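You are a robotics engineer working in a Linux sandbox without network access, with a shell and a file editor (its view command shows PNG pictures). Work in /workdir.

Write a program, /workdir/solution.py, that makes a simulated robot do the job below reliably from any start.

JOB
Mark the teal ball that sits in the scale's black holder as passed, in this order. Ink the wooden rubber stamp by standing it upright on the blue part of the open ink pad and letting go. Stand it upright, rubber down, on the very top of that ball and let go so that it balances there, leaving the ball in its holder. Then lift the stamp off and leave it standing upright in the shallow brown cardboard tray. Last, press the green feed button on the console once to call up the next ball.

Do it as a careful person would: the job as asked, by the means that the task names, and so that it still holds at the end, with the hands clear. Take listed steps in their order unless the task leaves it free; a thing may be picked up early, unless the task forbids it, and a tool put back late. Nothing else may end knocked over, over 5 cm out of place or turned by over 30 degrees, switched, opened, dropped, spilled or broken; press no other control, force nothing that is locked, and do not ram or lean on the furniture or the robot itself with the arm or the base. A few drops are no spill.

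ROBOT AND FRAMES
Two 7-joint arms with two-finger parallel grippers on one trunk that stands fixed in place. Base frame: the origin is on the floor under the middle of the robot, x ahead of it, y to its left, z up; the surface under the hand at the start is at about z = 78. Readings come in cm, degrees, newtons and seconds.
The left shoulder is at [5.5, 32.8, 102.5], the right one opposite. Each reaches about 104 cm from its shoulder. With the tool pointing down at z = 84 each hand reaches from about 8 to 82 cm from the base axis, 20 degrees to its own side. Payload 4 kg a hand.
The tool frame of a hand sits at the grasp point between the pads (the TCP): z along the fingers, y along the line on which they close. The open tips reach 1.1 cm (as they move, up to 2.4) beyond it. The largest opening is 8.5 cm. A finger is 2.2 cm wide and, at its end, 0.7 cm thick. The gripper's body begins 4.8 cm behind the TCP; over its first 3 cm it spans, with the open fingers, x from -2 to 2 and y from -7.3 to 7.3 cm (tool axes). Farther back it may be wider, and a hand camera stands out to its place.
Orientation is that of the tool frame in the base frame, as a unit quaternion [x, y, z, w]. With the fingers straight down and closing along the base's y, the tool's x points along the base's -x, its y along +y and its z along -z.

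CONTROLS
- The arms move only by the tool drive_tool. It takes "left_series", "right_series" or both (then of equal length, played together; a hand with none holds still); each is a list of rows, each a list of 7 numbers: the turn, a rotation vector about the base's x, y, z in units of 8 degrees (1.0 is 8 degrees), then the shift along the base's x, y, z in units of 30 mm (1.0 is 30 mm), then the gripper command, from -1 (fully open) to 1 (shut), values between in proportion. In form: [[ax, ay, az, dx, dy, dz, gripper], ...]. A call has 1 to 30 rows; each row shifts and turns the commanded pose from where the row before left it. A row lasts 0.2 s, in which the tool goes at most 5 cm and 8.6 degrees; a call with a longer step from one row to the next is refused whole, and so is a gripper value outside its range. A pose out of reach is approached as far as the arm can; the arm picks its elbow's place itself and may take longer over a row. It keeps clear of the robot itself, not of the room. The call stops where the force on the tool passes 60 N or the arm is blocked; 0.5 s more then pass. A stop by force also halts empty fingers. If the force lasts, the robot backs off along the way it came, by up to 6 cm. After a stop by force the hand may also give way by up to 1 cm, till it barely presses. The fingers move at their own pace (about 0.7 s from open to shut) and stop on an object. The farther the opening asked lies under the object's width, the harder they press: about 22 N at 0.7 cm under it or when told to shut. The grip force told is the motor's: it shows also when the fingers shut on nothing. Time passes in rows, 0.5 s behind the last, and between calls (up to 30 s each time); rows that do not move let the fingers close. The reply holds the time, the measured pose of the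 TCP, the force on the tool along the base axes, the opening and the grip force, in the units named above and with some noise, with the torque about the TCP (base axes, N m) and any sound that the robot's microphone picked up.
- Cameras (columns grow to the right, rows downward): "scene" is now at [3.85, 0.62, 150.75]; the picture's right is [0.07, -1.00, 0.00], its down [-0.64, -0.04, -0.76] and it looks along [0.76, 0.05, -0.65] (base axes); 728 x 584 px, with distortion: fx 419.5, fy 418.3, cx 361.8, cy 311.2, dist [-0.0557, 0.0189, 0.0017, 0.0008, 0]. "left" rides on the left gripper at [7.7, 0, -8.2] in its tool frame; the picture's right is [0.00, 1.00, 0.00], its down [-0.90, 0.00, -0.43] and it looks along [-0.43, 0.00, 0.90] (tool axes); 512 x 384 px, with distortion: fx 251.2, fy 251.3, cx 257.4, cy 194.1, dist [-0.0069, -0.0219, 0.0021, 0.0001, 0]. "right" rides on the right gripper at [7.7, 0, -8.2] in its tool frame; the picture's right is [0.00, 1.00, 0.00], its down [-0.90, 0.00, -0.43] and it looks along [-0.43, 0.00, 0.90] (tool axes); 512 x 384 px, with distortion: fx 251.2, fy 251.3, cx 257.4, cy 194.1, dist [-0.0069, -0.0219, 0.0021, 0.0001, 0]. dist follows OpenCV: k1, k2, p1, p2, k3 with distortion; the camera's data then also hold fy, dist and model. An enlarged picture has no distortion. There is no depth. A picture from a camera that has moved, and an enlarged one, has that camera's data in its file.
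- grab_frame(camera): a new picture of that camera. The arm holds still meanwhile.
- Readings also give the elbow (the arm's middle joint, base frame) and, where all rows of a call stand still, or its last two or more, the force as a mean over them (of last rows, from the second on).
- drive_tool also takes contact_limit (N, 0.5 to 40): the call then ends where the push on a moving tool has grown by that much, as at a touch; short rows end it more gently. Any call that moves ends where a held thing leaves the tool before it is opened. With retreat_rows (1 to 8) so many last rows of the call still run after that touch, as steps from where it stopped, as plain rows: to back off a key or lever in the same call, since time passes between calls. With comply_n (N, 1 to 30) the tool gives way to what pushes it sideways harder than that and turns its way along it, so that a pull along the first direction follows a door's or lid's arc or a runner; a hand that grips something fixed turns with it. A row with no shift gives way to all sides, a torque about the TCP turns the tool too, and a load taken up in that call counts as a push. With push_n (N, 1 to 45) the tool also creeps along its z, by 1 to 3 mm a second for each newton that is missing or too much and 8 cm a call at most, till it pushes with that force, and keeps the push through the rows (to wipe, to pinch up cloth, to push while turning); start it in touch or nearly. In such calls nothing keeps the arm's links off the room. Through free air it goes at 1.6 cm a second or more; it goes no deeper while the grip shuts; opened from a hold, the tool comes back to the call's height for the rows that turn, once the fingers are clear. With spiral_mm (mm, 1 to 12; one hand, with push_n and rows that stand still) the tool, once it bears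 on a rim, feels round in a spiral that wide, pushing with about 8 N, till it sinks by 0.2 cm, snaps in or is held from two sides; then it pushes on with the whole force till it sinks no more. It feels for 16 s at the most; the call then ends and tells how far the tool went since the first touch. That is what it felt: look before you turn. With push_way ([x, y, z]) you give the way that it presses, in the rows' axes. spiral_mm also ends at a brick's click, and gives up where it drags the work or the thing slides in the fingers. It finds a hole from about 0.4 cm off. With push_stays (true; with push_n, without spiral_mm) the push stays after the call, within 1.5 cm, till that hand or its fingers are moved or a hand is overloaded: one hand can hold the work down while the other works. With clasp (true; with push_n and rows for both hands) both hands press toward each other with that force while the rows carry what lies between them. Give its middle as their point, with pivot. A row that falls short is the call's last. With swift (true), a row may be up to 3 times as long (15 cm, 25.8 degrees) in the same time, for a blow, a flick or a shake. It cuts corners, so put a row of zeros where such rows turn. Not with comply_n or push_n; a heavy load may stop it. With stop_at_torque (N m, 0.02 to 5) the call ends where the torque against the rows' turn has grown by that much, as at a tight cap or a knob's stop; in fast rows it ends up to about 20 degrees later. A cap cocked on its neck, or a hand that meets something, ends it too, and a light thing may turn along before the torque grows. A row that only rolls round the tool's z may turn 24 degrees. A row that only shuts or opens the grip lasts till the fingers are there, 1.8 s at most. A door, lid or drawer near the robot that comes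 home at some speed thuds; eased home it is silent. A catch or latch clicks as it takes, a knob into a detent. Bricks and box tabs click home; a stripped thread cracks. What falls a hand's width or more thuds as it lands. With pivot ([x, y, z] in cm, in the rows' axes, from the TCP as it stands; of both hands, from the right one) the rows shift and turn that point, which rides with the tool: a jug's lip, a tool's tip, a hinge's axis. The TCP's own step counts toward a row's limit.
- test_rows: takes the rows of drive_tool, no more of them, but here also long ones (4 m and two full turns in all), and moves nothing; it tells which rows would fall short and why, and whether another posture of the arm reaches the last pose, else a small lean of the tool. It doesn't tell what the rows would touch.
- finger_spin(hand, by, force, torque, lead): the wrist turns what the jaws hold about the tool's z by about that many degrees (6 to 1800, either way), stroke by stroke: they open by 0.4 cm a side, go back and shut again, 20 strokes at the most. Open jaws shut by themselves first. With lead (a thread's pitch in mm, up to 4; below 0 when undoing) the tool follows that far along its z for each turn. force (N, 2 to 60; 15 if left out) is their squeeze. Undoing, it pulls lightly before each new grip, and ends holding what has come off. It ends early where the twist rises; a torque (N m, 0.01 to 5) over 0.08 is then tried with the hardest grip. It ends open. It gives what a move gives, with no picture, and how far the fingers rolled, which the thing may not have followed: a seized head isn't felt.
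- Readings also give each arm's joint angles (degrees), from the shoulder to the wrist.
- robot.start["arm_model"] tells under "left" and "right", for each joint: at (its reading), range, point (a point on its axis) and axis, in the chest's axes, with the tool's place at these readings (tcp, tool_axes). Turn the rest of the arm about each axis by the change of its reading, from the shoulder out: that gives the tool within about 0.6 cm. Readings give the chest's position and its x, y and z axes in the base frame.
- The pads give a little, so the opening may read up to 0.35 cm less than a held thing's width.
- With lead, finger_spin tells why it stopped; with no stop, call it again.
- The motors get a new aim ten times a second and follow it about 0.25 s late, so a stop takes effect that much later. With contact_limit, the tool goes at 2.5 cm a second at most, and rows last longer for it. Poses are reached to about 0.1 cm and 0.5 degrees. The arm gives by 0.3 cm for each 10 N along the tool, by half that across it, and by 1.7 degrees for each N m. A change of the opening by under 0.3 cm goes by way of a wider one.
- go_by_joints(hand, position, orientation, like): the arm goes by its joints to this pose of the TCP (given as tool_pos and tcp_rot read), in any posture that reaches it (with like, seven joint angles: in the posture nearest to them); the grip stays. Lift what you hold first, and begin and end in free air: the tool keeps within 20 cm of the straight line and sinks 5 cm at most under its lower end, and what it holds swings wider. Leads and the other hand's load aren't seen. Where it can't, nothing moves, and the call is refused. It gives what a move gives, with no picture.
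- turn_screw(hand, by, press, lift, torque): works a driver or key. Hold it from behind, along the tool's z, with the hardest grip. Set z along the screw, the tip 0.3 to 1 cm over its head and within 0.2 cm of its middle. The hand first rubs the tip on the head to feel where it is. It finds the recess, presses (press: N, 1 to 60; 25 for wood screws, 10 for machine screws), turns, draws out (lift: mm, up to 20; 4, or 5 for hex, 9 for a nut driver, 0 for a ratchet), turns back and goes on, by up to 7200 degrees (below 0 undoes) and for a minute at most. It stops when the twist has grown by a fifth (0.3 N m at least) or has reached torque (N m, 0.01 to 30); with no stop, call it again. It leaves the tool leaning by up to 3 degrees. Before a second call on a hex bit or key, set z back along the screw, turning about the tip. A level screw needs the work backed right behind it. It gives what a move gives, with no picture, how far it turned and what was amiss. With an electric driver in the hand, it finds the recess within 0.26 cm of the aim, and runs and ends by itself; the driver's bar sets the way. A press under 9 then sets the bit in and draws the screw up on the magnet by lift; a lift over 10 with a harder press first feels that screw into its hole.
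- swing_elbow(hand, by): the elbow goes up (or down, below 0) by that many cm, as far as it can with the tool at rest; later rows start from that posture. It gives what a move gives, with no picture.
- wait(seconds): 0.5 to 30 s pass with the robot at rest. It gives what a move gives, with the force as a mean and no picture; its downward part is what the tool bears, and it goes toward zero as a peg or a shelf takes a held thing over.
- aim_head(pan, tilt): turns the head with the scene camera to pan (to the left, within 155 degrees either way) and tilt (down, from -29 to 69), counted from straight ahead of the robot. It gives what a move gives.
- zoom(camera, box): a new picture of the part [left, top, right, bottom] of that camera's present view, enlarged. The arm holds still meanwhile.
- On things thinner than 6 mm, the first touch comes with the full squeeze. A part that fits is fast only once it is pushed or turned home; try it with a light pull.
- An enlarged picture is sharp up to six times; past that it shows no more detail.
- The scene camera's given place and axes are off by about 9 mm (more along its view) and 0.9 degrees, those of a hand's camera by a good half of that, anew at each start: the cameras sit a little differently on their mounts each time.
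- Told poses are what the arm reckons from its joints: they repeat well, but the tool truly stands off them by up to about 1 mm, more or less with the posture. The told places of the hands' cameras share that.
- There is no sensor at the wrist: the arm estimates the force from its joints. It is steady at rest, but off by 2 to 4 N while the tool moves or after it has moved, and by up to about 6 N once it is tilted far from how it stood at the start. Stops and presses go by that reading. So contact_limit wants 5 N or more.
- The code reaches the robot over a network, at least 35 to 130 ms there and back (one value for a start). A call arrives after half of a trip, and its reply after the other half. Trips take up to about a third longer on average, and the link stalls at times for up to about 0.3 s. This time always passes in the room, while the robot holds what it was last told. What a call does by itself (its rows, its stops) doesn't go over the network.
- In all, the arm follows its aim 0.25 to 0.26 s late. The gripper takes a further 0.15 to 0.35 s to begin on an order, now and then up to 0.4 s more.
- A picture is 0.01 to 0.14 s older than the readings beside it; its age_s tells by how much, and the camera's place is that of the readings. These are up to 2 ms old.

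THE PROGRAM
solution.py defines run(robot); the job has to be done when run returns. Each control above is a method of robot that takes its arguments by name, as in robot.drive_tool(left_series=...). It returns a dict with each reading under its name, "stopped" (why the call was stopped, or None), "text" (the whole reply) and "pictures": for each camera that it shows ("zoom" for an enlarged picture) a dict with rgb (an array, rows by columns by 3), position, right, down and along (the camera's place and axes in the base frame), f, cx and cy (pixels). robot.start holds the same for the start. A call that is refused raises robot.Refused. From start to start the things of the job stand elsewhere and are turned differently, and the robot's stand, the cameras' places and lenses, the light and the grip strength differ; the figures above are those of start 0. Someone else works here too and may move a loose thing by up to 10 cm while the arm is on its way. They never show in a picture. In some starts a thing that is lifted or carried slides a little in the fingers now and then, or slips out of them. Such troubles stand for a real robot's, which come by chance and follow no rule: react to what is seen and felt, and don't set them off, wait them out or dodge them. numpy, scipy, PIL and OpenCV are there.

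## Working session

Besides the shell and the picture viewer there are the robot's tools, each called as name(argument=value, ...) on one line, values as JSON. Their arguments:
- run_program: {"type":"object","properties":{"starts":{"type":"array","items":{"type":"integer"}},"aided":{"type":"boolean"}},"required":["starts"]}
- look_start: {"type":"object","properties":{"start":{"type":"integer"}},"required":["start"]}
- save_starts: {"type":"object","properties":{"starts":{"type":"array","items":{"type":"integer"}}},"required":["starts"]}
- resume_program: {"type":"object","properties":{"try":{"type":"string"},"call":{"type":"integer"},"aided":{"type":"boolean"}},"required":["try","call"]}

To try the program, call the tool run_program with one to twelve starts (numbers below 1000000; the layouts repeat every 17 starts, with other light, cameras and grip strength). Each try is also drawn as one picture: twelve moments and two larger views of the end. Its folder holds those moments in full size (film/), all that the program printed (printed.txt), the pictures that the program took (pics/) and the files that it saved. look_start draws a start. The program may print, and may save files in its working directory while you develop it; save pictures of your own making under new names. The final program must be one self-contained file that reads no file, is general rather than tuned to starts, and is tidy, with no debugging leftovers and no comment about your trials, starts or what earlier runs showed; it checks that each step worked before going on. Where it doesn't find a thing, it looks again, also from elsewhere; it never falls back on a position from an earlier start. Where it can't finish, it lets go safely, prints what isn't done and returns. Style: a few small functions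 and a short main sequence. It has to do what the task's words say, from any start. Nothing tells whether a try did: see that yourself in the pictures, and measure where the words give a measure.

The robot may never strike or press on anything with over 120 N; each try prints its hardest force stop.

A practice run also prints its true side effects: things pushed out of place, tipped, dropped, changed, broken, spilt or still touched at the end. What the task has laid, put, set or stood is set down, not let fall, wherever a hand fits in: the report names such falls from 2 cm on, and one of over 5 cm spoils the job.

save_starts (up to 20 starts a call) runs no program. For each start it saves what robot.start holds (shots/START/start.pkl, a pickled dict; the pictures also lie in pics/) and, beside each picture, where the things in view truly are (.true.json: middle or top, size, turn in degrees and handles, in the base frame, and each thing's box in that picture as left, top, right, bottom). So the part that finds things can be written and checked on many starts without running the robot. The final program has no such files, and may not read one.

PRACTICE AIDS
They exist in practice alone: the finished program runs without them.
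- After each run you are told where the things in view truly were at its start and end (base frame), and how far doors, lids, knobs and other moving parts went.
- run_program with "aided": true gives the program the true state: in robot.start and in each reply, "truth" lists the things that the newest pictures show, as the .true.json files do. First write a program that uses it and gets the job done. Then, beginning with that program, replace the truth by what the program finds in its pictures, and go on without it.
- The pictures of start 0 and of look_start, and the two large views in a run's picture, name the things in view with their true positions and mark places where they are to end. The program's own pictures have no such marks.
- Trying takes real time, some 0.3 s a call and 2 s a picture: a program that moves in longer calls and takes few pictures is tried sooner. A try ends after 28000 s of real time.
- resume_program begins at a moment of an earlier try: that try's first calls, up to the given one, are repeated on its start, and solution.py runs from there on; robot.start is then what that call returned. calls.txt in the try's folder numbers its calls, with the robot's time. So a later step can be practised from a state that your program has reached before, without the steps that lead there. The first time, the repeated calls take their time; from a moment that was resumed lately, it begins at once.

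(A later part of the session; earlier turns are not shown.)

```bash
cd /workdir; cat dev/part1.py
```

```text
"""Ink the stamp, balance it on the ball, stand it in the tray, press FEED.

The right arm does the work. Lengths are in cm and angles in degrees; a pose is
a 4 x 4 matrix, in the base frame unless its name says otherwise.
"""
from collections import namedtuple
from contextlib import suppress
from itertools import accumulate, product

import cv2
import numpy as np
from numpy.linalg import inv, norm
from scipy.ndimage import map_coordinates
from scipy.optimize import least_squares
from scipy.spatial.transform import Rotation

UP = np.array([0.0, 0.0, 1.0])
PATIENCE = 15

# Sizes of the things and of the hand.
BENCH = 78.0
BALL_RADIUS, HOLDER_HEIGHT = 11.0, BENCH + 35
PAD_TOP, PAD_REACH = BENCH + 1.4, (5.0, 3.1)
TRAY_FLOOR, TRAY_REACH = BENCH + 0.4, (12.0, 12.0)
BUTTON_TOP, BUTTON_WIDTH, BUTTON_SPACING = BENCH + 6.3, 1.8, 4.7
KNOB_HEIGHT = 5.7
WIDEST, OPEN, NARROW, SHUT = 8.5, 5.4, 3.6, 0.0
FINGER_REACH = 2.4
SIGHT_LINE = np.array([-0.27, 0, 0.96])

# What the arm must keep clear of, as boxes. The station's are measured from the ball's middle,
# and so are the free part of the bench and the points at which a search looks.
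ROBOT = np.array([
    [(-8, -4, 0), (2, 4, 150)],                     # mast
    [(-8, -9, 142), (7, 9, 165)],                   # head
    [(-5, 26, 0), (12, 90, 150)],                   # parked left arm
    [(0, 52, 0), (31, 90, 150)],
])
STATION = np.array([
    [(-37.5, -17.0, -120), (-33.0, -13.0, 100)],    # guard post
    [(-35.0, -17.0, -120), (100.0, -13.3, 100)],    # guard pane
    [(-5.2, -10.5, -120), (100.0, 9.7, -19)],       # scale
    [(-7.5, -10.5, -120), (0.0, 1.0, -30)],         # its display
    [(-7.5, -7.5, -19), (100.0, 7.5, -7)],          # ball holder
    [(0.0, 0.0, 11), (0.0, 0.0, 18)],               # a stamp on the ball
    [(-7.8, 14.0, -120), (100.0, 90.0, -29)],       # console and tools
    [(1.0, 15.0, -120), (5.0, 20.0, -25.5)],        # emergency stop
    [(-5.0, 40.5, -120), (-1.5, 44.5, -27)],        # main switch
    [(20.0, -17.0, -120), (100.0, 90.0, 100)],      # ball feeder
])
FREE_BENCH = np.array([(-42, -13, -50), (-2, 85, 0)])
SEARCH_POINTS = [(-23, 12, -35), (-25, 48, -35), (-14, 24, -35), (-28, 0, -35), (-14, 2, -35)]
BESIDE_BALL = np.array([-9, 12, 0])
PARKED = (22, 68, 118)

# Spheres that cover the hand and the wrist, in the tool frame: middle and radius.
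HAND = np.array([
    (0, 3.3, -1.5, 1.2), (0, -3.3, -1.5, 1.2), (0, 4.6, -6, 2.2), (0, -4.6, -6, 2.2),
    (0, 0, -10, 4.2), (0, 0, -15, 4.6), (0, 0, -21, 4.7), (0, 0, -26, 4.7), (0, 0, -31, 6),
    (7.7, 0, -9.5, 3), (5.5, 3, -16, 2.5), (5.5, -3, -16, 2.5),
])

# Ways to take a lying stamp by its knob, its neck or an end of its block: the point on it, the
# fingers' skew and lean, and their opening.
LYING_HOLDS = [
    *product([(0, 0, 6.3)], (0, -30, 30), (-55, -45, -30, -15, 0, 18, 25, 35, 45, 55), [4.8]),
    *product([(0, 0, 3.2)], [0], (-12, 0, 12), [NARROW]),
    *product([(-2.3, 0, 1), (2.3, 0, 1)], [90], (-50, -40, -20, 0, 20, 40, 50), [NARROW]),
]

# Views of the ball for calibration: heading from the ball's bearing, pitch, roll, distance.
BALL_VIEWS = [(-20, 35, 0, 42), (-15, 25, -50, 42), (-50, 20, -50, 30),
              (-35, 5, 50, 30), (-15, 50, 50, 30)]


class Trouble(Exception):
    """A step did not work out; its weight tells how much of the patience that uses up."""

    def __init__(self, text, weight=1):
        super().__init__(text)
        self.weight = weight


class OutOfReach(Trouble):
    """The arm has no way to where it should go."""


# ------------------------------------------------------------------ geometry

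def pose(position=(0, 0, 0), rotation=np.eye(3)):
    result = np.eye(4)
    result[:3, :3], result[:3, 3] = rotation, position
    return result


def turn(axes, angles):
    return Rotation.from_euler(axes, angles, degrees=True).as_matrix()


def nudge(change):
    """The pose of a shift and a rotation vector, six numbers in all."""
    return pose(change[:3], Rotation.from_rotvec(change[3:], degrees=True).as_matrix())


def apply(frame, points):
    return np.asarray(points) @ frame[:3, :3].T + frame[:3, 3]


def shifted(frame, offset):
    return pose(offset) @ frame


def pointing(heading, pitch, roll=0):
    """Tool axes for fingers that point pitch degrees below the level, camera on top."""
    return turn("ZYZ", (heading, 90 + pitch, 180 + roll))


def tilt(frame):
    return np.degrees(np.arccos(np.clip(frame[2, 2], -1, 1)))


def heading_of(frame):
    return np.degrees(np.arctan2(frame[1, 2], frame[0, 2]))


def box(xs, ys, zs):
    return np.array(list(product(xs, ys, zs)), float)


def box_distance(points, low, high):
    """How far points lie outside a box; below zero inside it."""
    beyond = np.maximum(low - points, points - high)
    return norm(np.maximum(beyond, 0), axis=-1) + np.minimum(beyond.max(axis=-1), 0)


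def grid(reach, axes=np.eye(3)):
    """Shifts along the first two of some axes."""
    return box(*[np.linspace(-reach, reach, 17)] * 2, (0,)) @ axes.T


def turned(*profile):
    """Corner points of a round body, from (height, radius) pairs."""
    angles = np.radians(np.arange(0, 360, 12))
    return np.array([(r * np.cos(a), r * np.sin(a), z) for z, r in profile for a in angles])


# -------------------------------------------------------------------- vision

def resting(parts, attitudes, headings):
    """Poses in which a body touches the bench, from pairs of tilt and roll."""
    turns = [turn("ZYZ", (heading, *attitude)) for attitude in attitudes for heading in headings]
    return [pose((BENCH + 0.2 - (np.vstack(parts) @ axes[2]).min()) * UP, axes) for axes in turns]


# A thing is a union of convex parts, of which the first shows its colour. Its size is about its
# radius, its rests are the ways it can stand or lie on the bench, its play is how far a fit may
# stray from a guess (three shifts, three turns), and its bulk are the boxes to keep clear of.
Thing = namedtuple("Thing", "name colour size parts rests play bulk")
STAMP_PARTS = [turned((4.0, 0.6), (5.5, 1.42), (6.57, 1.52), (7.4, 0.94)),
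               turned((1.7, 0.8), (4.0, 0.6)), box((-2.91, 2.91), (-1.41, 1.41), (0.15, 1.73))]
STANDING = resting(STAMP_PARTS, [(0, 0)], range(0, 180, 15))
LYING = resting(STAMP_PARTS, [(89, 90), (105, 0)], range(0, 360, 15))
LEANING = resting(STAMP_PARTS, product(range(25, 170, 20), range(0, 180, 45)), range(0, 360, 20))
STAMP = Thing("stamp", "brown", 4, STAMP_PARTS, STANDING + LYING, (1, 1, 0.7, 6, 6, 20), [])
PAD = Thing(
    "ink pad", "blue", 5,
    [box((-5.15, 5.15), (-3.2, 3.2), (0,)), box((-5.45, 5.45), (3.8, 10.85), (-1.4, -0.8))],
    [pose((0, 0, PAD_TOP), turn("z", angle)) for angle in range(0, 360, 10)],
    (2, 2, 0.03, 0.1, 0.1, 30),
    [[(-5.5, -3.6, -5), (5.5, 3.6, 0)], [(-5.5, 3.6, -5), (5.5, 10.9, -0.8)]])
TRAY = Thing(
    "tray", "brown", 12, [box((-12.7, 12.7), (-12.7, 12.7), (-0.4, 3.6))],
    [pose((0, 0, TRAY_FLOOR), turn("z", angle)) for angle in range(0, 90, 6)],
    (2, 2, 0.03, 0.1, 0.1, 30),
    [[(-12.7, -12.7, -5), (12.7, 12.7, 0)],
     *([(side, -12.7, -5), (side + 0.5, 12.7, 3.6)] for side in (-12.7, 12.2)),
     *([(-12.7, side, -5), (12.7, side + 0.5, 3.6)] for side in (-12.7, 12.2))])
HELD_STAMP = STAMP._replace(play=(0.8, 0.2, 0.1, 2, 10, 2))

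# A pose found in a picture, and how much the picture looks like the thing there, up to 1.
Match = namedtuple("Match", "score place")
NO_MATCH = Match(0, None)


def chroma(rgb):
    """Per pixel, how much redder than blue and how much greener than both it is."""
    r, g, b = np.log(blurred(rgb, 0.7) + 8).transpose(2, 0, 1)
    return np.dstack([r - b, g - (r + b) / 2])


def blurred(image, pixels):
    return cv2.GaussianBlur(image.astype(np.float32), (0, 0), pixels)


def grown(mask, pixels):
    return cv2.dilate(mask.astype(np.uint8), np.ones((2 * pixels + 1,) * 2, np.uint8)) > 0


def pixels_of(mask):
    return np.argwhere(mask)[:, ::-1].astype(float)


def sample(image, pixels):
    """An image's values at any array of pixel places; beyond its border, the nearest ones."""
    columns, rows = np.moveaxis(np.round(pixels).astype(int), -1, 0)
    return image[rows.clip(0, image.shape[0] - 1), columns.clip(0, image.shape[1] - 1)]


def camera_pose(data):
    axes = Rotation.from_matrix(np.array([data["right"], data["down"], data["along"]]).T)
    return pose(data["position"], axes.as_matrix())


def finger_parts(width):
    """Convex parts, in the tool frame, that cover the fingers with a little to spare."""
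    inner = width / 2 - 0.15
    tip = FINGER_REACH + 0.2 - 1.2 * (width / WIDEST) ** 2
    finger = [box((-1.3, 1.3), (inner, inner + 1.7), (tip - 6, tip)),
              np.vstack([box((-2.1, 2.1), (inner + 0.3, inner + 2.6), (tip - 4,)),
                         box((-2.1, 2.1), (1.0, 7.5), (-6.5,))])]
    return finger + [part * (1, -1, 1) for part in finger]


class Picture:
    """A picture freed of lens distortion and colour cast, with its camera's pose."""

    def __init__(self, data, cast, correction=np.eye(4)):
        self.lens = np.array([[data["f"], 0, data["cx"]],
                              [0, data.get("fy", data["f"]), data["cy"]], [0, 0, 1.0]])
        self.rgb = cv2.undistort(data["rgb"], self.lens, np.array(data.get("dist", np.zeros(5))))
        self.pose = camera_pose(data) @ correction
        warm, green = (chroma(self.rgb) - cast).transpose(2, 0, 1)
        self.masks = {"brown": (warm > 0.3) & (green > -0.1) & (green < 0.2),
                      "blue": (warm < -0.45) & (green < 0.1),
                      "teal": (warm < -0.4) & (green > 0.17),
                      "green": (green > 0.35) & (abs(warm) < 0.9)}
        self.hidden = ~self.rgb.any(axis=2)
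        self.hidden[[0, -1], :] = self.hidden[:, [0, -1]] = True
        self.hidden = grown(self.hidden, 3)

    def project(self, points):
        local = apply(inv(self.pose), points)
        return (local @ self.lens.T)[..., :2] / np.maximum(local[..., 2:], 0.5)

    def scale(self, point):
        """Pixels per cm at a point's distance."""
        return self.lens[0, 0] / max(apply(inv(self.pose), point)[2], 5)

    def on_level(self, pixels, height):
        """The points at a height that these pixels look at."""
        rays = np.insert(pixels, 2, 1, axis=-1) @ inv(self.lens).T @ self.pose[:3, :3].T
        return self.pose[:3, 3] + rays * (height - self.pose[2, 3]) / rays[..., 2:]

    def draw(self, parts, frame):
        """The silhouette of convex parts."""
        canvas = np.zeros(self.hidden.shape, np.uint8)
        for part in parts:
            corners = np.round(self.project(apply(frame, part)) * 8).astype(np.int32)
            cv2.fillConvexPoly(canvas, cv2.convexHull(corners), 1, shift=3)
        return canvas > 0

    def blobs(self, colour):
        mask = (self.masks[colour] & ~self.hidden).astype(np.uint8)
        count, labels, stats, _ = cv2.connectedComponentsWithStats(mask)
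        return [labels == i for i in range(1, count) if stats[i, cv2.CC_STAT_AREA] >= 12]

    def edges(self, blur):
        """Per pixel a complex number: up to 1 near a sharp edge, at twice its normal's angle."""
        def slope(width):
            down, across = np.gradient(blurred(np.log(self.rgb + 20.0), width), axis=(0, 1))
            return across + 1j * down

        fine, coarse = slope(0.7 + blur / 4), slope(3 + blur)
        sharp = np.maximum((fine * (fine - coarse).conj()).real.sum(axis=2), 0) * ~self.hidden
        field = (fine ** 2).sum(axis=2) / ((abs(fine) ** 2).sum(axis=2) + 1e-9)
        field *= sharp / (sharp + (0.02 / (1 + blur / 3)) ** 2)
        field = (blurred(field.real, blur) + 1j * blurred(field.imag, blur)) * (1 + blur / 2)
        return field / np.maximum(abs(field), 1)


def outline(picture, thing, frame):
    """Points of the thing along its silhouette, and the outward normals there in the picture."""
    spacing = picture.scale(frame[:3, 3]) * thing.size / 16
    points, normals = [], []
    for part in thing.parts:
        pixels = picture.project(apply(frame, part))
        ring = cv2.convexHull(pixels.astype(np.float32), returnPoints=False).ravel()
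        ring = np.r_[ring, ring[0]]
        sides = np.diff(pixels[ring], axis=0)
        lengths = np.r_[0, np.cumsum(norm(sides, axis=1))]
        along = np.arange(spacing / 2, lengths[-1], spacing)
        sides = sides[np.searchsorted(lengths, along) - 1]
        points.append(np.transpose([np.interp(along, lengths, axis) for axis in part[ring].T]))
        normals.append(sides[:, ::-1] * (1, -1) / norm(sides, axis=1, keepdims=True))
    points, normals = np.vstack(points), np.vstack(normals)
    beyond = picture.project(apply(frame, points)) + (2 + spacing / 4) * normals
    outer = ~sample(picture.draw(thing.parts, frame), beyond)
    if (inv(frame) @ picture.pose)[2, 3] < 0:
        outer &= points[:, 2] > 0.3     # seen from below, the rubber blurs the lowest edges
    return points[outer], normals[outer]


def agreement(edges, pixels, normals):
    """How well the edges run along an outline at each of its pixels, and how much each counts.

    A pixel counts less where many share its direction, for straight edges are everywhere.
    """
    marks = (sample(edges, pixels) * (normals @ (1, -1j)) ** 2).real
    weights = (normals @ normals.T > 0.97).sum(axis=1) ** -0.5
    return marks, weights / weights.sum()


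def middle_of(thing, frame):
    return apply(frame, thing.parts[0].mean(axis=0))


def fit(picture, thing, guess, axes):
    """Move a thing's pose, along and about the axes, until its outline lies on edges."""
    about, x = pose(middle_of(thing, guess), axes), np.zeros(6)
    layers = np.dstack([blurred(picture.rgb, 1), blurred(picture.masks[thing.colour], 2)])

    def moved(x):
        return about @ nudge(x * thing.play) @ inv(about) @ guess

    def misfit(x):
        gaps = ((picture.project(apply(moved(x), points)) - targets) * normals).sum(axis=1)
        return np.r_[np.sign(gaps) * np.sqrt(np.log1p((gaps * 4 / reach) ** 2)) * weights, x]

    for share in (0.2, 0.1, 0.05, 0.03):
        reach = int(share * thing.size * picture.scale(guess[:3, 3])) + 2
        offsets = np.arange(-reach - 1.0, reach + 2)[:, None]
        points, normals = outline(picture, thing, moved(x))
        if not len(points):
            break
        across = picture.project(apply(moved(x), points))[:, None] + offsets * normals[:, None]
        seen = ~sample(picture.hidden, across)
        profiles = cv2.remap(layers, across.astype(np.float32), None, cv2.INTER_LINEAR)
        steps = profiles[:, :-2] - profiles[:, 2:]
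        contrast = norm(steps[..., :3], axis=2)
        merit = contrast / (contrast + 15) * (1 + 2 * np.maximum(steps[..., 3], 0))
        merit *= (1 - 0.5 * (offsets[1:-1, 0] / reach) ** 2) * seen[:, 1:-1]
        targets = across[np.arange(len(points)), merit.argmax(axis=1) + 1]
        weights = np.minimum(2 * merit.max(axis=1), 1) * seen[:, reach + 1]
        x = least_squares(misfit, x, max_nfev=8).x
    return moved(x)


def likeness(picture, thing, frame, edges, in_view):
    """How much the picture looks like the thing at a pose, up to 1.

    At least the share in_view of its outline has to show for the full score.
    """
    points, normals = outline(picture, thing, frame)
    pixels = picture.project(apply(frame, points))
    marks, weights = agreement(edges, pixels, normals)
    weights *= ~sample(picture.hidden, pixels)
    body = picture.masks[thing.colour][picture.draw(thing.parts[:1], frame) & ~picture.hidden]
    return min(1, body.sum() / (0.7 * body.size + 1)) * marks @ weights / max(weights.sum(), in_view)


def seek(picture, thing, guesses, shifts, axes=np.eye(3), in_view=0.2):
    """The best match for the thing near one of the shifted guesses."""
    blur = np.median([picture.scale(guess[:3, 3]) for guess in guesses]) * thing.size / 20
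    edges, coloured = picture.edges(blur), picture.masks[thing.colour] | picture.hidden
    rough = []
    for guess in guesses:
        points, normals = outline(picture, thing, guess)
        pixels = picture.project(apply(guess, points) + shifts[:, None])
        scores = np.matmul(*agreement(edges, pixels, normals))
        scores *= 1 + sample(coloured, picture.project(middle_of(thing, guess) + shifts))
        scores -= 0.05 * norm(shifts, axis=1) / thing.size
        rough.append(Match(scores.max(), shifted(guess, shifts[scores.argmax()])))
    rough.sort(key=lambda match: -match.score)
    fits = [fit(picture, thing, guess, axes) for score, guess in rough[:8] if score > 0.1]
    edges = picture.edges(0.5 + blur / 3)
    return best_of(Match(likeness(picture, thing, found, edges, in_view), found) for found in fits)


def best_of(matches):
    return max(matches, key=lambda match: match.score, default=NO_MATCH)


def detect(picture, thing, ball):
    """The best match for a thing that rests anywhere on the free part of the bench."""
    spots = picture.on_level(pixels_of(picture.masks[thing.colour] & ~picture.hidden), BENCH + 1.5)
    spots, width = spots[box_distance(spots - ball, *FREE_BENCH) < 0], 1.5 * thing.size
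    cells, counts = np.unique((spots / width).round() * width, axis=0, return_counts=True)
    guesses = [shifted(rest, (cell - middle_of(thing, rest)) * (1, 1, 0))
               for cell, rest in product(cells[counts > 10], thing.rests)]
    match = seek(picture, thing, guesses, grid(width / 2), in_view=1) if guesses else NO_MATCH
    if thing is not STAMP or not 0.35 < match.score < 0.85:
        return match
    knob, middles = picture.project(middle_of(STAMP, match.place)), [middle_of(STAMP, rest) for rest in LEANING]
    guesses = [shifted(rest, picture.on_level(knob, middle[2]) - middle)
               for rest, middle in zip(LEANING, middles)]
    return best_of([match, seek(picture, STAMP, guesses, grid(2), in_view=1)])


def detect_ball(picture):
    """The middle of the teal ball at the holder's height, roughly if it is half hidden."""
    teal = picture.blobs("teal")
    if sum(map(np.sum, teal)) < 300:
        return None
    middle, _ = cv2.minEnclosingCircle(pixels_of(np.any(teal, axis=0)).astype(np.float32))
    rough = picture.on_level(np.array(middle), HOLDER_HEIGHT)
    ball = measure_ball(picture, rough, 5)
    return rough if ball is None or abs(ball[2] - HOLDER_HEIGHT) > 3 else ball


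def measure_ball(picture, guess, reach):
    """The ball's middle from its outline, sought within reach cm of the guess; or None."""
    origin = picture.pose[:3, 3]
    axis = (guess - origin) / norm(guess - origin)
    cone = np.arcsin(BALL_RADIUS / norm(guess - origin))
    side = np.cross(axis, picture.pose[:3, 0])
    across = np.array([side, np.cross(axis, side)]) / norm(side)
    bearings = np.radians(np.arange(0, 360, 1.5))
    spokes = np.c_[np.cos(bearings), np.sin(bearings), np.ones_like(bearings)]
    pixel = 1 / picture.lens[0, 0]
    count = int(cone * reach / BALL_RADIUS / pixel) + 2

    # Edge strength along spokes that cross the expected outline.
    angles = cone + pixel * np.arange(-2 * count, 2 * count + 1)
    rays = (axis * np.cos(angles)[:, None]
            + (spokes[:, :2] @ across)[:, None] * np.sin(angles)[:, None])
    at = picture.project(origin + 50 * rays).transpose(2, 0, 1)[::-1]
    smooth = blurred(picture.rgb, 0.8)
    colours = np.dstack([map_coordinates(smooth[..., c], at, order=1) for c in range(3)])
    visible = map_coordinates(picture.hidden * 1.0, at, order=0, cval=1) == 0
    edges = norm(np.gradient(colours, axis=1), axis=2) * visible

    # The circle that most spokes vote for.
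    steps = np.unique(np.linspace(-count, count, 41).round())
    circles = np.array(list(product(steps, steps, steps[abs(steps) <= count / 3 + 1])))
    votes = cv2.blur(edges / (edges + 6), (count // 20 * 2 + 1, 1))
    columns = np.clip(circles @ spokes.T + 2 * count, 0, 4 * count).round().astype(int)
    rows = np.arange(len(spokes))
    circle = circles[votes[rows, columns].sum(axis=1).argmax()]

    # The cone through the edges next to that circle.
    for window in (count // 20 + 3, 3, 2):
        expected = np.clip(spokes @ circle + 2 * count, window + 1, 4 * count - window - 1)
        nearby = expected.round().astype(int)[:, None] + np.arange(-window, window + 1)
        peak = nearby[rows, edges[rows[:, None], nearby].argmax(axis=1)]
        before, top, after = (edges[rows, peak + k] for k in (-1, 0, 1))
        good = (top > 3) & (top >= before) & (top > after) & (before * after > 0)
        if good.sum() < 70:
            return None
        offset = (peak + (after - before) / np.maximum(4 * top - 2 * (before + after), 1e-6))[good]
        circle = least_squares(lambda c: spokes[good] @ c + 2 * count - offset, circle,
                               loss="cauchy", f_scale=0.5).x
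    angle = (cone + pixel * (offset - 2 * count))[:, None]
    rim = axis * np.cos(angle) + spokes[good, :2] @ across * np.sin(angle)
    best = least_squares(lambda m: (norm(np.cross(rim, m), axis=1) - BALL_RADIUS) / norm(m) / pixel,
                         guess - origin, loss="cauchy", f_scale=0.5)
    return origin + best.x if (abs(best.fun) < 1).sum() > 70 else None


def detect_button(picture):
    """A match for the top of the FEED button, the green one beside the blue one."""
    def buttons(colour):
        for blob in picture.blobs(colour):
            spots = picture.on_level(pixels_of(blob), BUTTON_TOP - 0.4)
            widths = 4 * np.sqrt(np.linalg.eigvalsh(np.cov(spots[:, :2].T)) + 1e-9)
            if 0.7 * BUTTON_WIDTH < widths[0] and widths[1] < 2.2 * BUTTON_WIDTH:
                yield spots.mean(axis=0) + 0.4 * UP

    for green, blue in product(buttons("green"), buttons("blue")):
        if abs(norm(green - blue) - BUTTON_SPACING) < 0.7:
            return Match(1, pose(green))
    return NO_MATCH
```

```bash
cd /workdir; cat dev/part2.py
```

```text
# ------------------------------------------------------------------- planning

def spin(axis, angles):
    """Turns about one axis, for an array of angles of any shape."""
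    return turn(axis, np.reshape(angles, (-1, 1))).reshape(np.shape(angles) + (3, 3))


def link_axes(joints):
    """The axes of the arm's seven links, for any number of postures."""
    angles = np.moveaxis(joints * (1, 1, -1, 1, -1, 1, -1), -1, 0)
    return list(accumulate(map(spin, "zyzyzyz", angles), np.matmul))


class Planner:
    """The right arm's kinematics, and postures and routes that keep it clear of the room."""

    def __init__(self, start):
        model = start["arm_model"]["right"]
        points = np.array(model["point"] + [model["tcp"]]) + start["chest position"]
        axes = link_axes(np.array(model["at"]))
        self.shoulder = np.r_[points[0, :2], points[1, 2]]
        links = np.diff([self.shoulder, *points[[2, 3, 5, 7]]], axis=0)
        self.links = [link @ axes[i] for i, link in zip((1, 2, 3, 6), links)]
        self.limits = np.array(model["range"]).T
        self.ball = None
        self.places = {}                # where the things were last seen, by name
        self.random = np.random.default_rng(0)

    def bearing(self, point):
        return np.degrees(np.arctan2(*(point - self.shoulder)[1::-1]))

    def forward(self, joints):
        """Elbow, wrist, tool position and tool axes."""
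        axes = link_axes(joints)
        elbow = self.shoulder + axes[1] @ self.links[0] + axes[2] @ self.links[1]
        wrist = elbow + axes[3] @ self.links[2]
        return elbow, wrist, wrist + axes[6] @ self.links[3], axes[6] * (-1, -1, 1)

    def postures(self, tools):
        """Joint angles for tool poses: three places of the elbow, two flips of the wrist."""
        hand = tools[..., :3, :3] * (-1, -1, 1)
        reach = tools[..., :3, 3] - hand @ self.links[3] - self.shoulder
        bends, found = np.arange(180.0, -1, -1), []
        for swivel in (-30, 0, 30):
            arm = self.links[1] + spin("y", bends) @ self.links[2]
            arm = self.links[0] + arm @ spin("z", swivel)
            x, y, z, bend = (np.interp(norm(reach, axis=-1), norm(arm, axis=1), values)
                             for values in (*arm.T, bends))
            out = np.sqrt(np.maximum((reach[..., :2] ** 2).sum(axis=-1) - y ** 2, 0))
            first = np.degrees(np.arctan2(reach[..., 1], reach[..., 0]) - np.arctan2(y, out))
            second = np.degrees(np.arctan2(out, reach[..., 2]) - np.arctan2(x, z))
            joints = np.stack([first, second, swivel + 0 * bend, bend * (out > 0), x, x, x], -1)
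            rest = link_axes(joints)[3].swapaxes(-1, -2) @ hand
            joints[..., 4] = -np.degrees(np.arctan2(rest[..., 1, 2], rest[..., 0, 2]))
            joints[..., 5] = np.degrees(np.arccos(np.clip(rest[..., 2, 2], -1, 1)))
            joints[..., 6] = -np.degrees(np.arctan2(rest[..., 2, 1], -rest[..., 2, 0]))
            found += [joints, joints * (1, 1, 1, 1, 1, -1, 1) + (0, 0, 0, 0, 180, 0, 180)]
        return (np.array(found) + 180) % 360 - 180

    def supports(self, points):
        """How far points lie from each thing that the stamp may rest on."""
        found = [points[..., 2] - BENCH, norm(points - self.ball, axis=-1) - BALL_RADIUS]
        for thing in (PAD, TRAY):
            if self.places.get(thing.name) is not None:
                local = apply(inv(self.places[thing.name]), points)
                found.append(np.min([box_distance(local, *b) for b in thing.bulk], axis=0))
        return found

    def distances(self, points):
        """How far points lie from each obstacle, of which the bench is the first."""
        fixed = [box_distance(points, *corners) for corners in (*ROBOT, *(STATION + self.ball))]
        return np.stack(self.supports(points) + fixed, axis=-1)

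    def grounded(self, stamp, eye):
        """A stamp's pose, drawn along the line of sight until it is out of what it rests on."""
        way, points = eye - stamp[:3, 3], np.vstack([np.zeros(3), *STAMP.parts])
        for _ in range(3):
            depth = -np.min(self.supports(apply(stamp, points)))
            stamp = shifted(stamp, max(depth, 0) * way / norm(way))
        return stamp

    def gaps(self, joints, spheres=HAND):
        """The arm's distance from each obstacle."""
        elbow, wrist, tcp, axes = (a[..., None, :] for a in self.forward(joints))
        centres = np.concatenate([
            self.shoulder + np.array([[0.5], [0.75], [1.0]]) * (elbow - self.shoulder),
            elbow + np.array([[0.25], [0.5], [0.75]]) * (wrist - elbow),
            tcp + spheres[:, :3] @ axes[..., 0, :].swapaxes(-1, -2)], axis=-2)
        radii = np.r_[5.2, 5.2, 7.5, 5, 4.8, 4.8, spheres[:, 3]]
        return (self.distances(centres) - radii[:, None]).min(axis=-2)

    def judge(self, ways):
        """For each way, a row of tool poses, the postures it can begin in and their costs."""
        joints = self.postures(np.array(ways)).swapaxes(0, 1)
        slack = np.concatenate([joints - self.limits[0], self.limits[1] - joints,
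                                abs(joints[..., [3, 5]]) - 12], axis=-1).min(axis=2) / 4
        good = (slack.min(axis=-1) > 0.7) & (np.ptp(joints, axis=2).max(axis=-1) < 90)
        room = np.c_[self.gaps(joints[good]).min(axis=1), slack[good]]
        costs = np.full(good.shape, np.inf)
        costs[good] = np.where(room < 0.7, np.inf, np.maximum(7 - room, 0) ** 2).sum(axis=-1)
        return joints[:, :, 0], costs

    def route(self, start, goal, load):
        """Postures from start to goal that stay clear, if any; a load goes the shortest way."""
        spheres = HAND if load is None else np.vstack([HAND, (*load, 2)])
        shares = np.linspace(0, 1, 31)[:, None]
        straight = start + shares * (goal - start)
        bulge = np.minimum(1, np.minimum(shares, 1 - shares) * 3)
        first, last = self.gaps(straight[[0, -1]], spheres) - 0.3
        enough = np.r_[13 if load is None else 3, np.full(len(first) - 1, 4 if load is None else 3)]
        wanted = np.minimum(np.minimum(first + 15 * shares, last + 15 * (1 - shares)), enough)
        detours = np.zeros((1, 7))
        for spread in (30, 30, 20, 20, 10, 10, 5, 5, 2, 0):
            routes = np.clip(straight + detours[:, None] * bulge, *self.limits)
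            gaps = self.gaps(routes, spheres)
            costs = np.maximum(wanted - gaps, 0).max(axis=-1).sum(axis=-1)
            costs += norm(detours, axis=1) / 10
            if load is not None:
                legs = np.diff(self.forward(routes)[2], axis=1)
                costs += (norm(legs, axis=2).sum(axis=1) - norm(legs.sum(axis=1), axis=1)) / 3
            best = costs.argmin()
            if costs[best] < 0.5:
                break
            steps = self.random.normal(size=(120, 7)) * (self.random.random((120, 7)) < 0.5)
            steps *= self.random.random((120, 1))
            detours = detours[best] + spread * np.vstack([np.zeros(7), steps])
        if (gaps[best] < np.minimum(wanted - 1.5, wanted / 2)).any():
            return []
        return routes[best, [10, 20, 30] if norm(detours[best]) > 2 else [30]]

    def refuges(self):
        """Ways to stand the stamp where there is most room, and to lay it ready for raising."""
        points = box(range(-27, -16, 2), range(4, 31, 2), (0,)) + (*self.ball[:2], BENCH)
        point = points[self.distances(points)[:, 1:].min(axis=1).argmax()]
        lying = [shifted(side, (point - apply(side, 3 * UP)) * (1, 1, 0))
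                 for rest in LYING for side in spots_on(rest, (0, 180))]
        raising = [pose(apply(side, 6.5 * UP) + UP, pointing(heading_of(side) + 180, 58, 180))
                   for side in lying]
        costs = self.judge([way_in(tool) for tool in raising])[1].min(axis=1)
        return spots_on(pose(point)), [lying[i] for i in np.flatnonzero(costs <= costs.min() + 60)]


def spots_on(base, angles=range(0, 360, 15)):
    return [base @ pose(rotation=turn("z", angle)) for angle in angles]


def effort(postures, others):
    """A cost for going from one posture to another."""
    return abs(postures - others).max(axis=-1) / 8


def entry(tool, distance=10):
    """Where the tool stands before it closes in on a pose, and after it has left it."""
    way = tool[:3, 2] - UP
    return shifted(tool, -distance * way / norm(way))


def way_in(tool):
    return [entry(tool), entry(tool, 5), tool]


def way_down(tool):
    """The way of a hand that sets the stamp down and draws back; on the ball, from beside it."""
    return way_up(tool)[::-1] + [tool, entry(tool)]


def way_up(tool):
    """The way of a hand that has taken the stamp: up, and from the ball also to the side."""
    if tool[2, 3] < HOLDER_HEIGHT:
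        return [shifted(tool, 4.5 * UP)]
    return [shifted(tool, 1.5 * UP), shifted(tool, 1.5 * UP + BESIDE_BALL)]


def viewpoint(point, axes, distance):
    """The tool pose from which the hand's camera sees a point above the fingers."""
    return pose(point - axes @ (np.array([7.7, 0, -8.2]) + distance * SIGHT_LINE), axes)


def grips_on(stamp):
    """Tool poses that can take the stamp, each with the opening to close in with."""
    if tilt(stamp) < 45:
        return [(stamp @ pose(KNOB_HEIGHT * UP, pointing(heading, pitch)), OPEN)
                for heading in range(0, 360, 15) for pitch in (20, 27, 45, 60, 75, 90)]
    downward = np.degrees(np.arctan2(-stamp[2, 1], -stamp[2, 0]))
    grips = []
    for (point, skew, lean, opening), roll in product(LYING_HOLDS, (0, 180)):
        tool = stamp @ pose(point, turn("ZX", (downward, skew)) @ pointing(0, lean, roll))
        # Hold back far enough for the fingertips to stay off whatever the stamp lies on.
        back = 2.25 - (1.25 - 1.1 * abs(tool[2, 0])) / max(-tool[2, 2], 0.1)
        tool = tool @ pose(-back * UP)
        neck = apply(inv(tool) @ stamp, 2.5 * UP)[::2]
        if back < 1.7 and (skew < 90 or box_distance(neck, (-1.1, -9), (1.1, 2.3)) > 0.9):
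            grips.append((tool, opening))
    return grips
```

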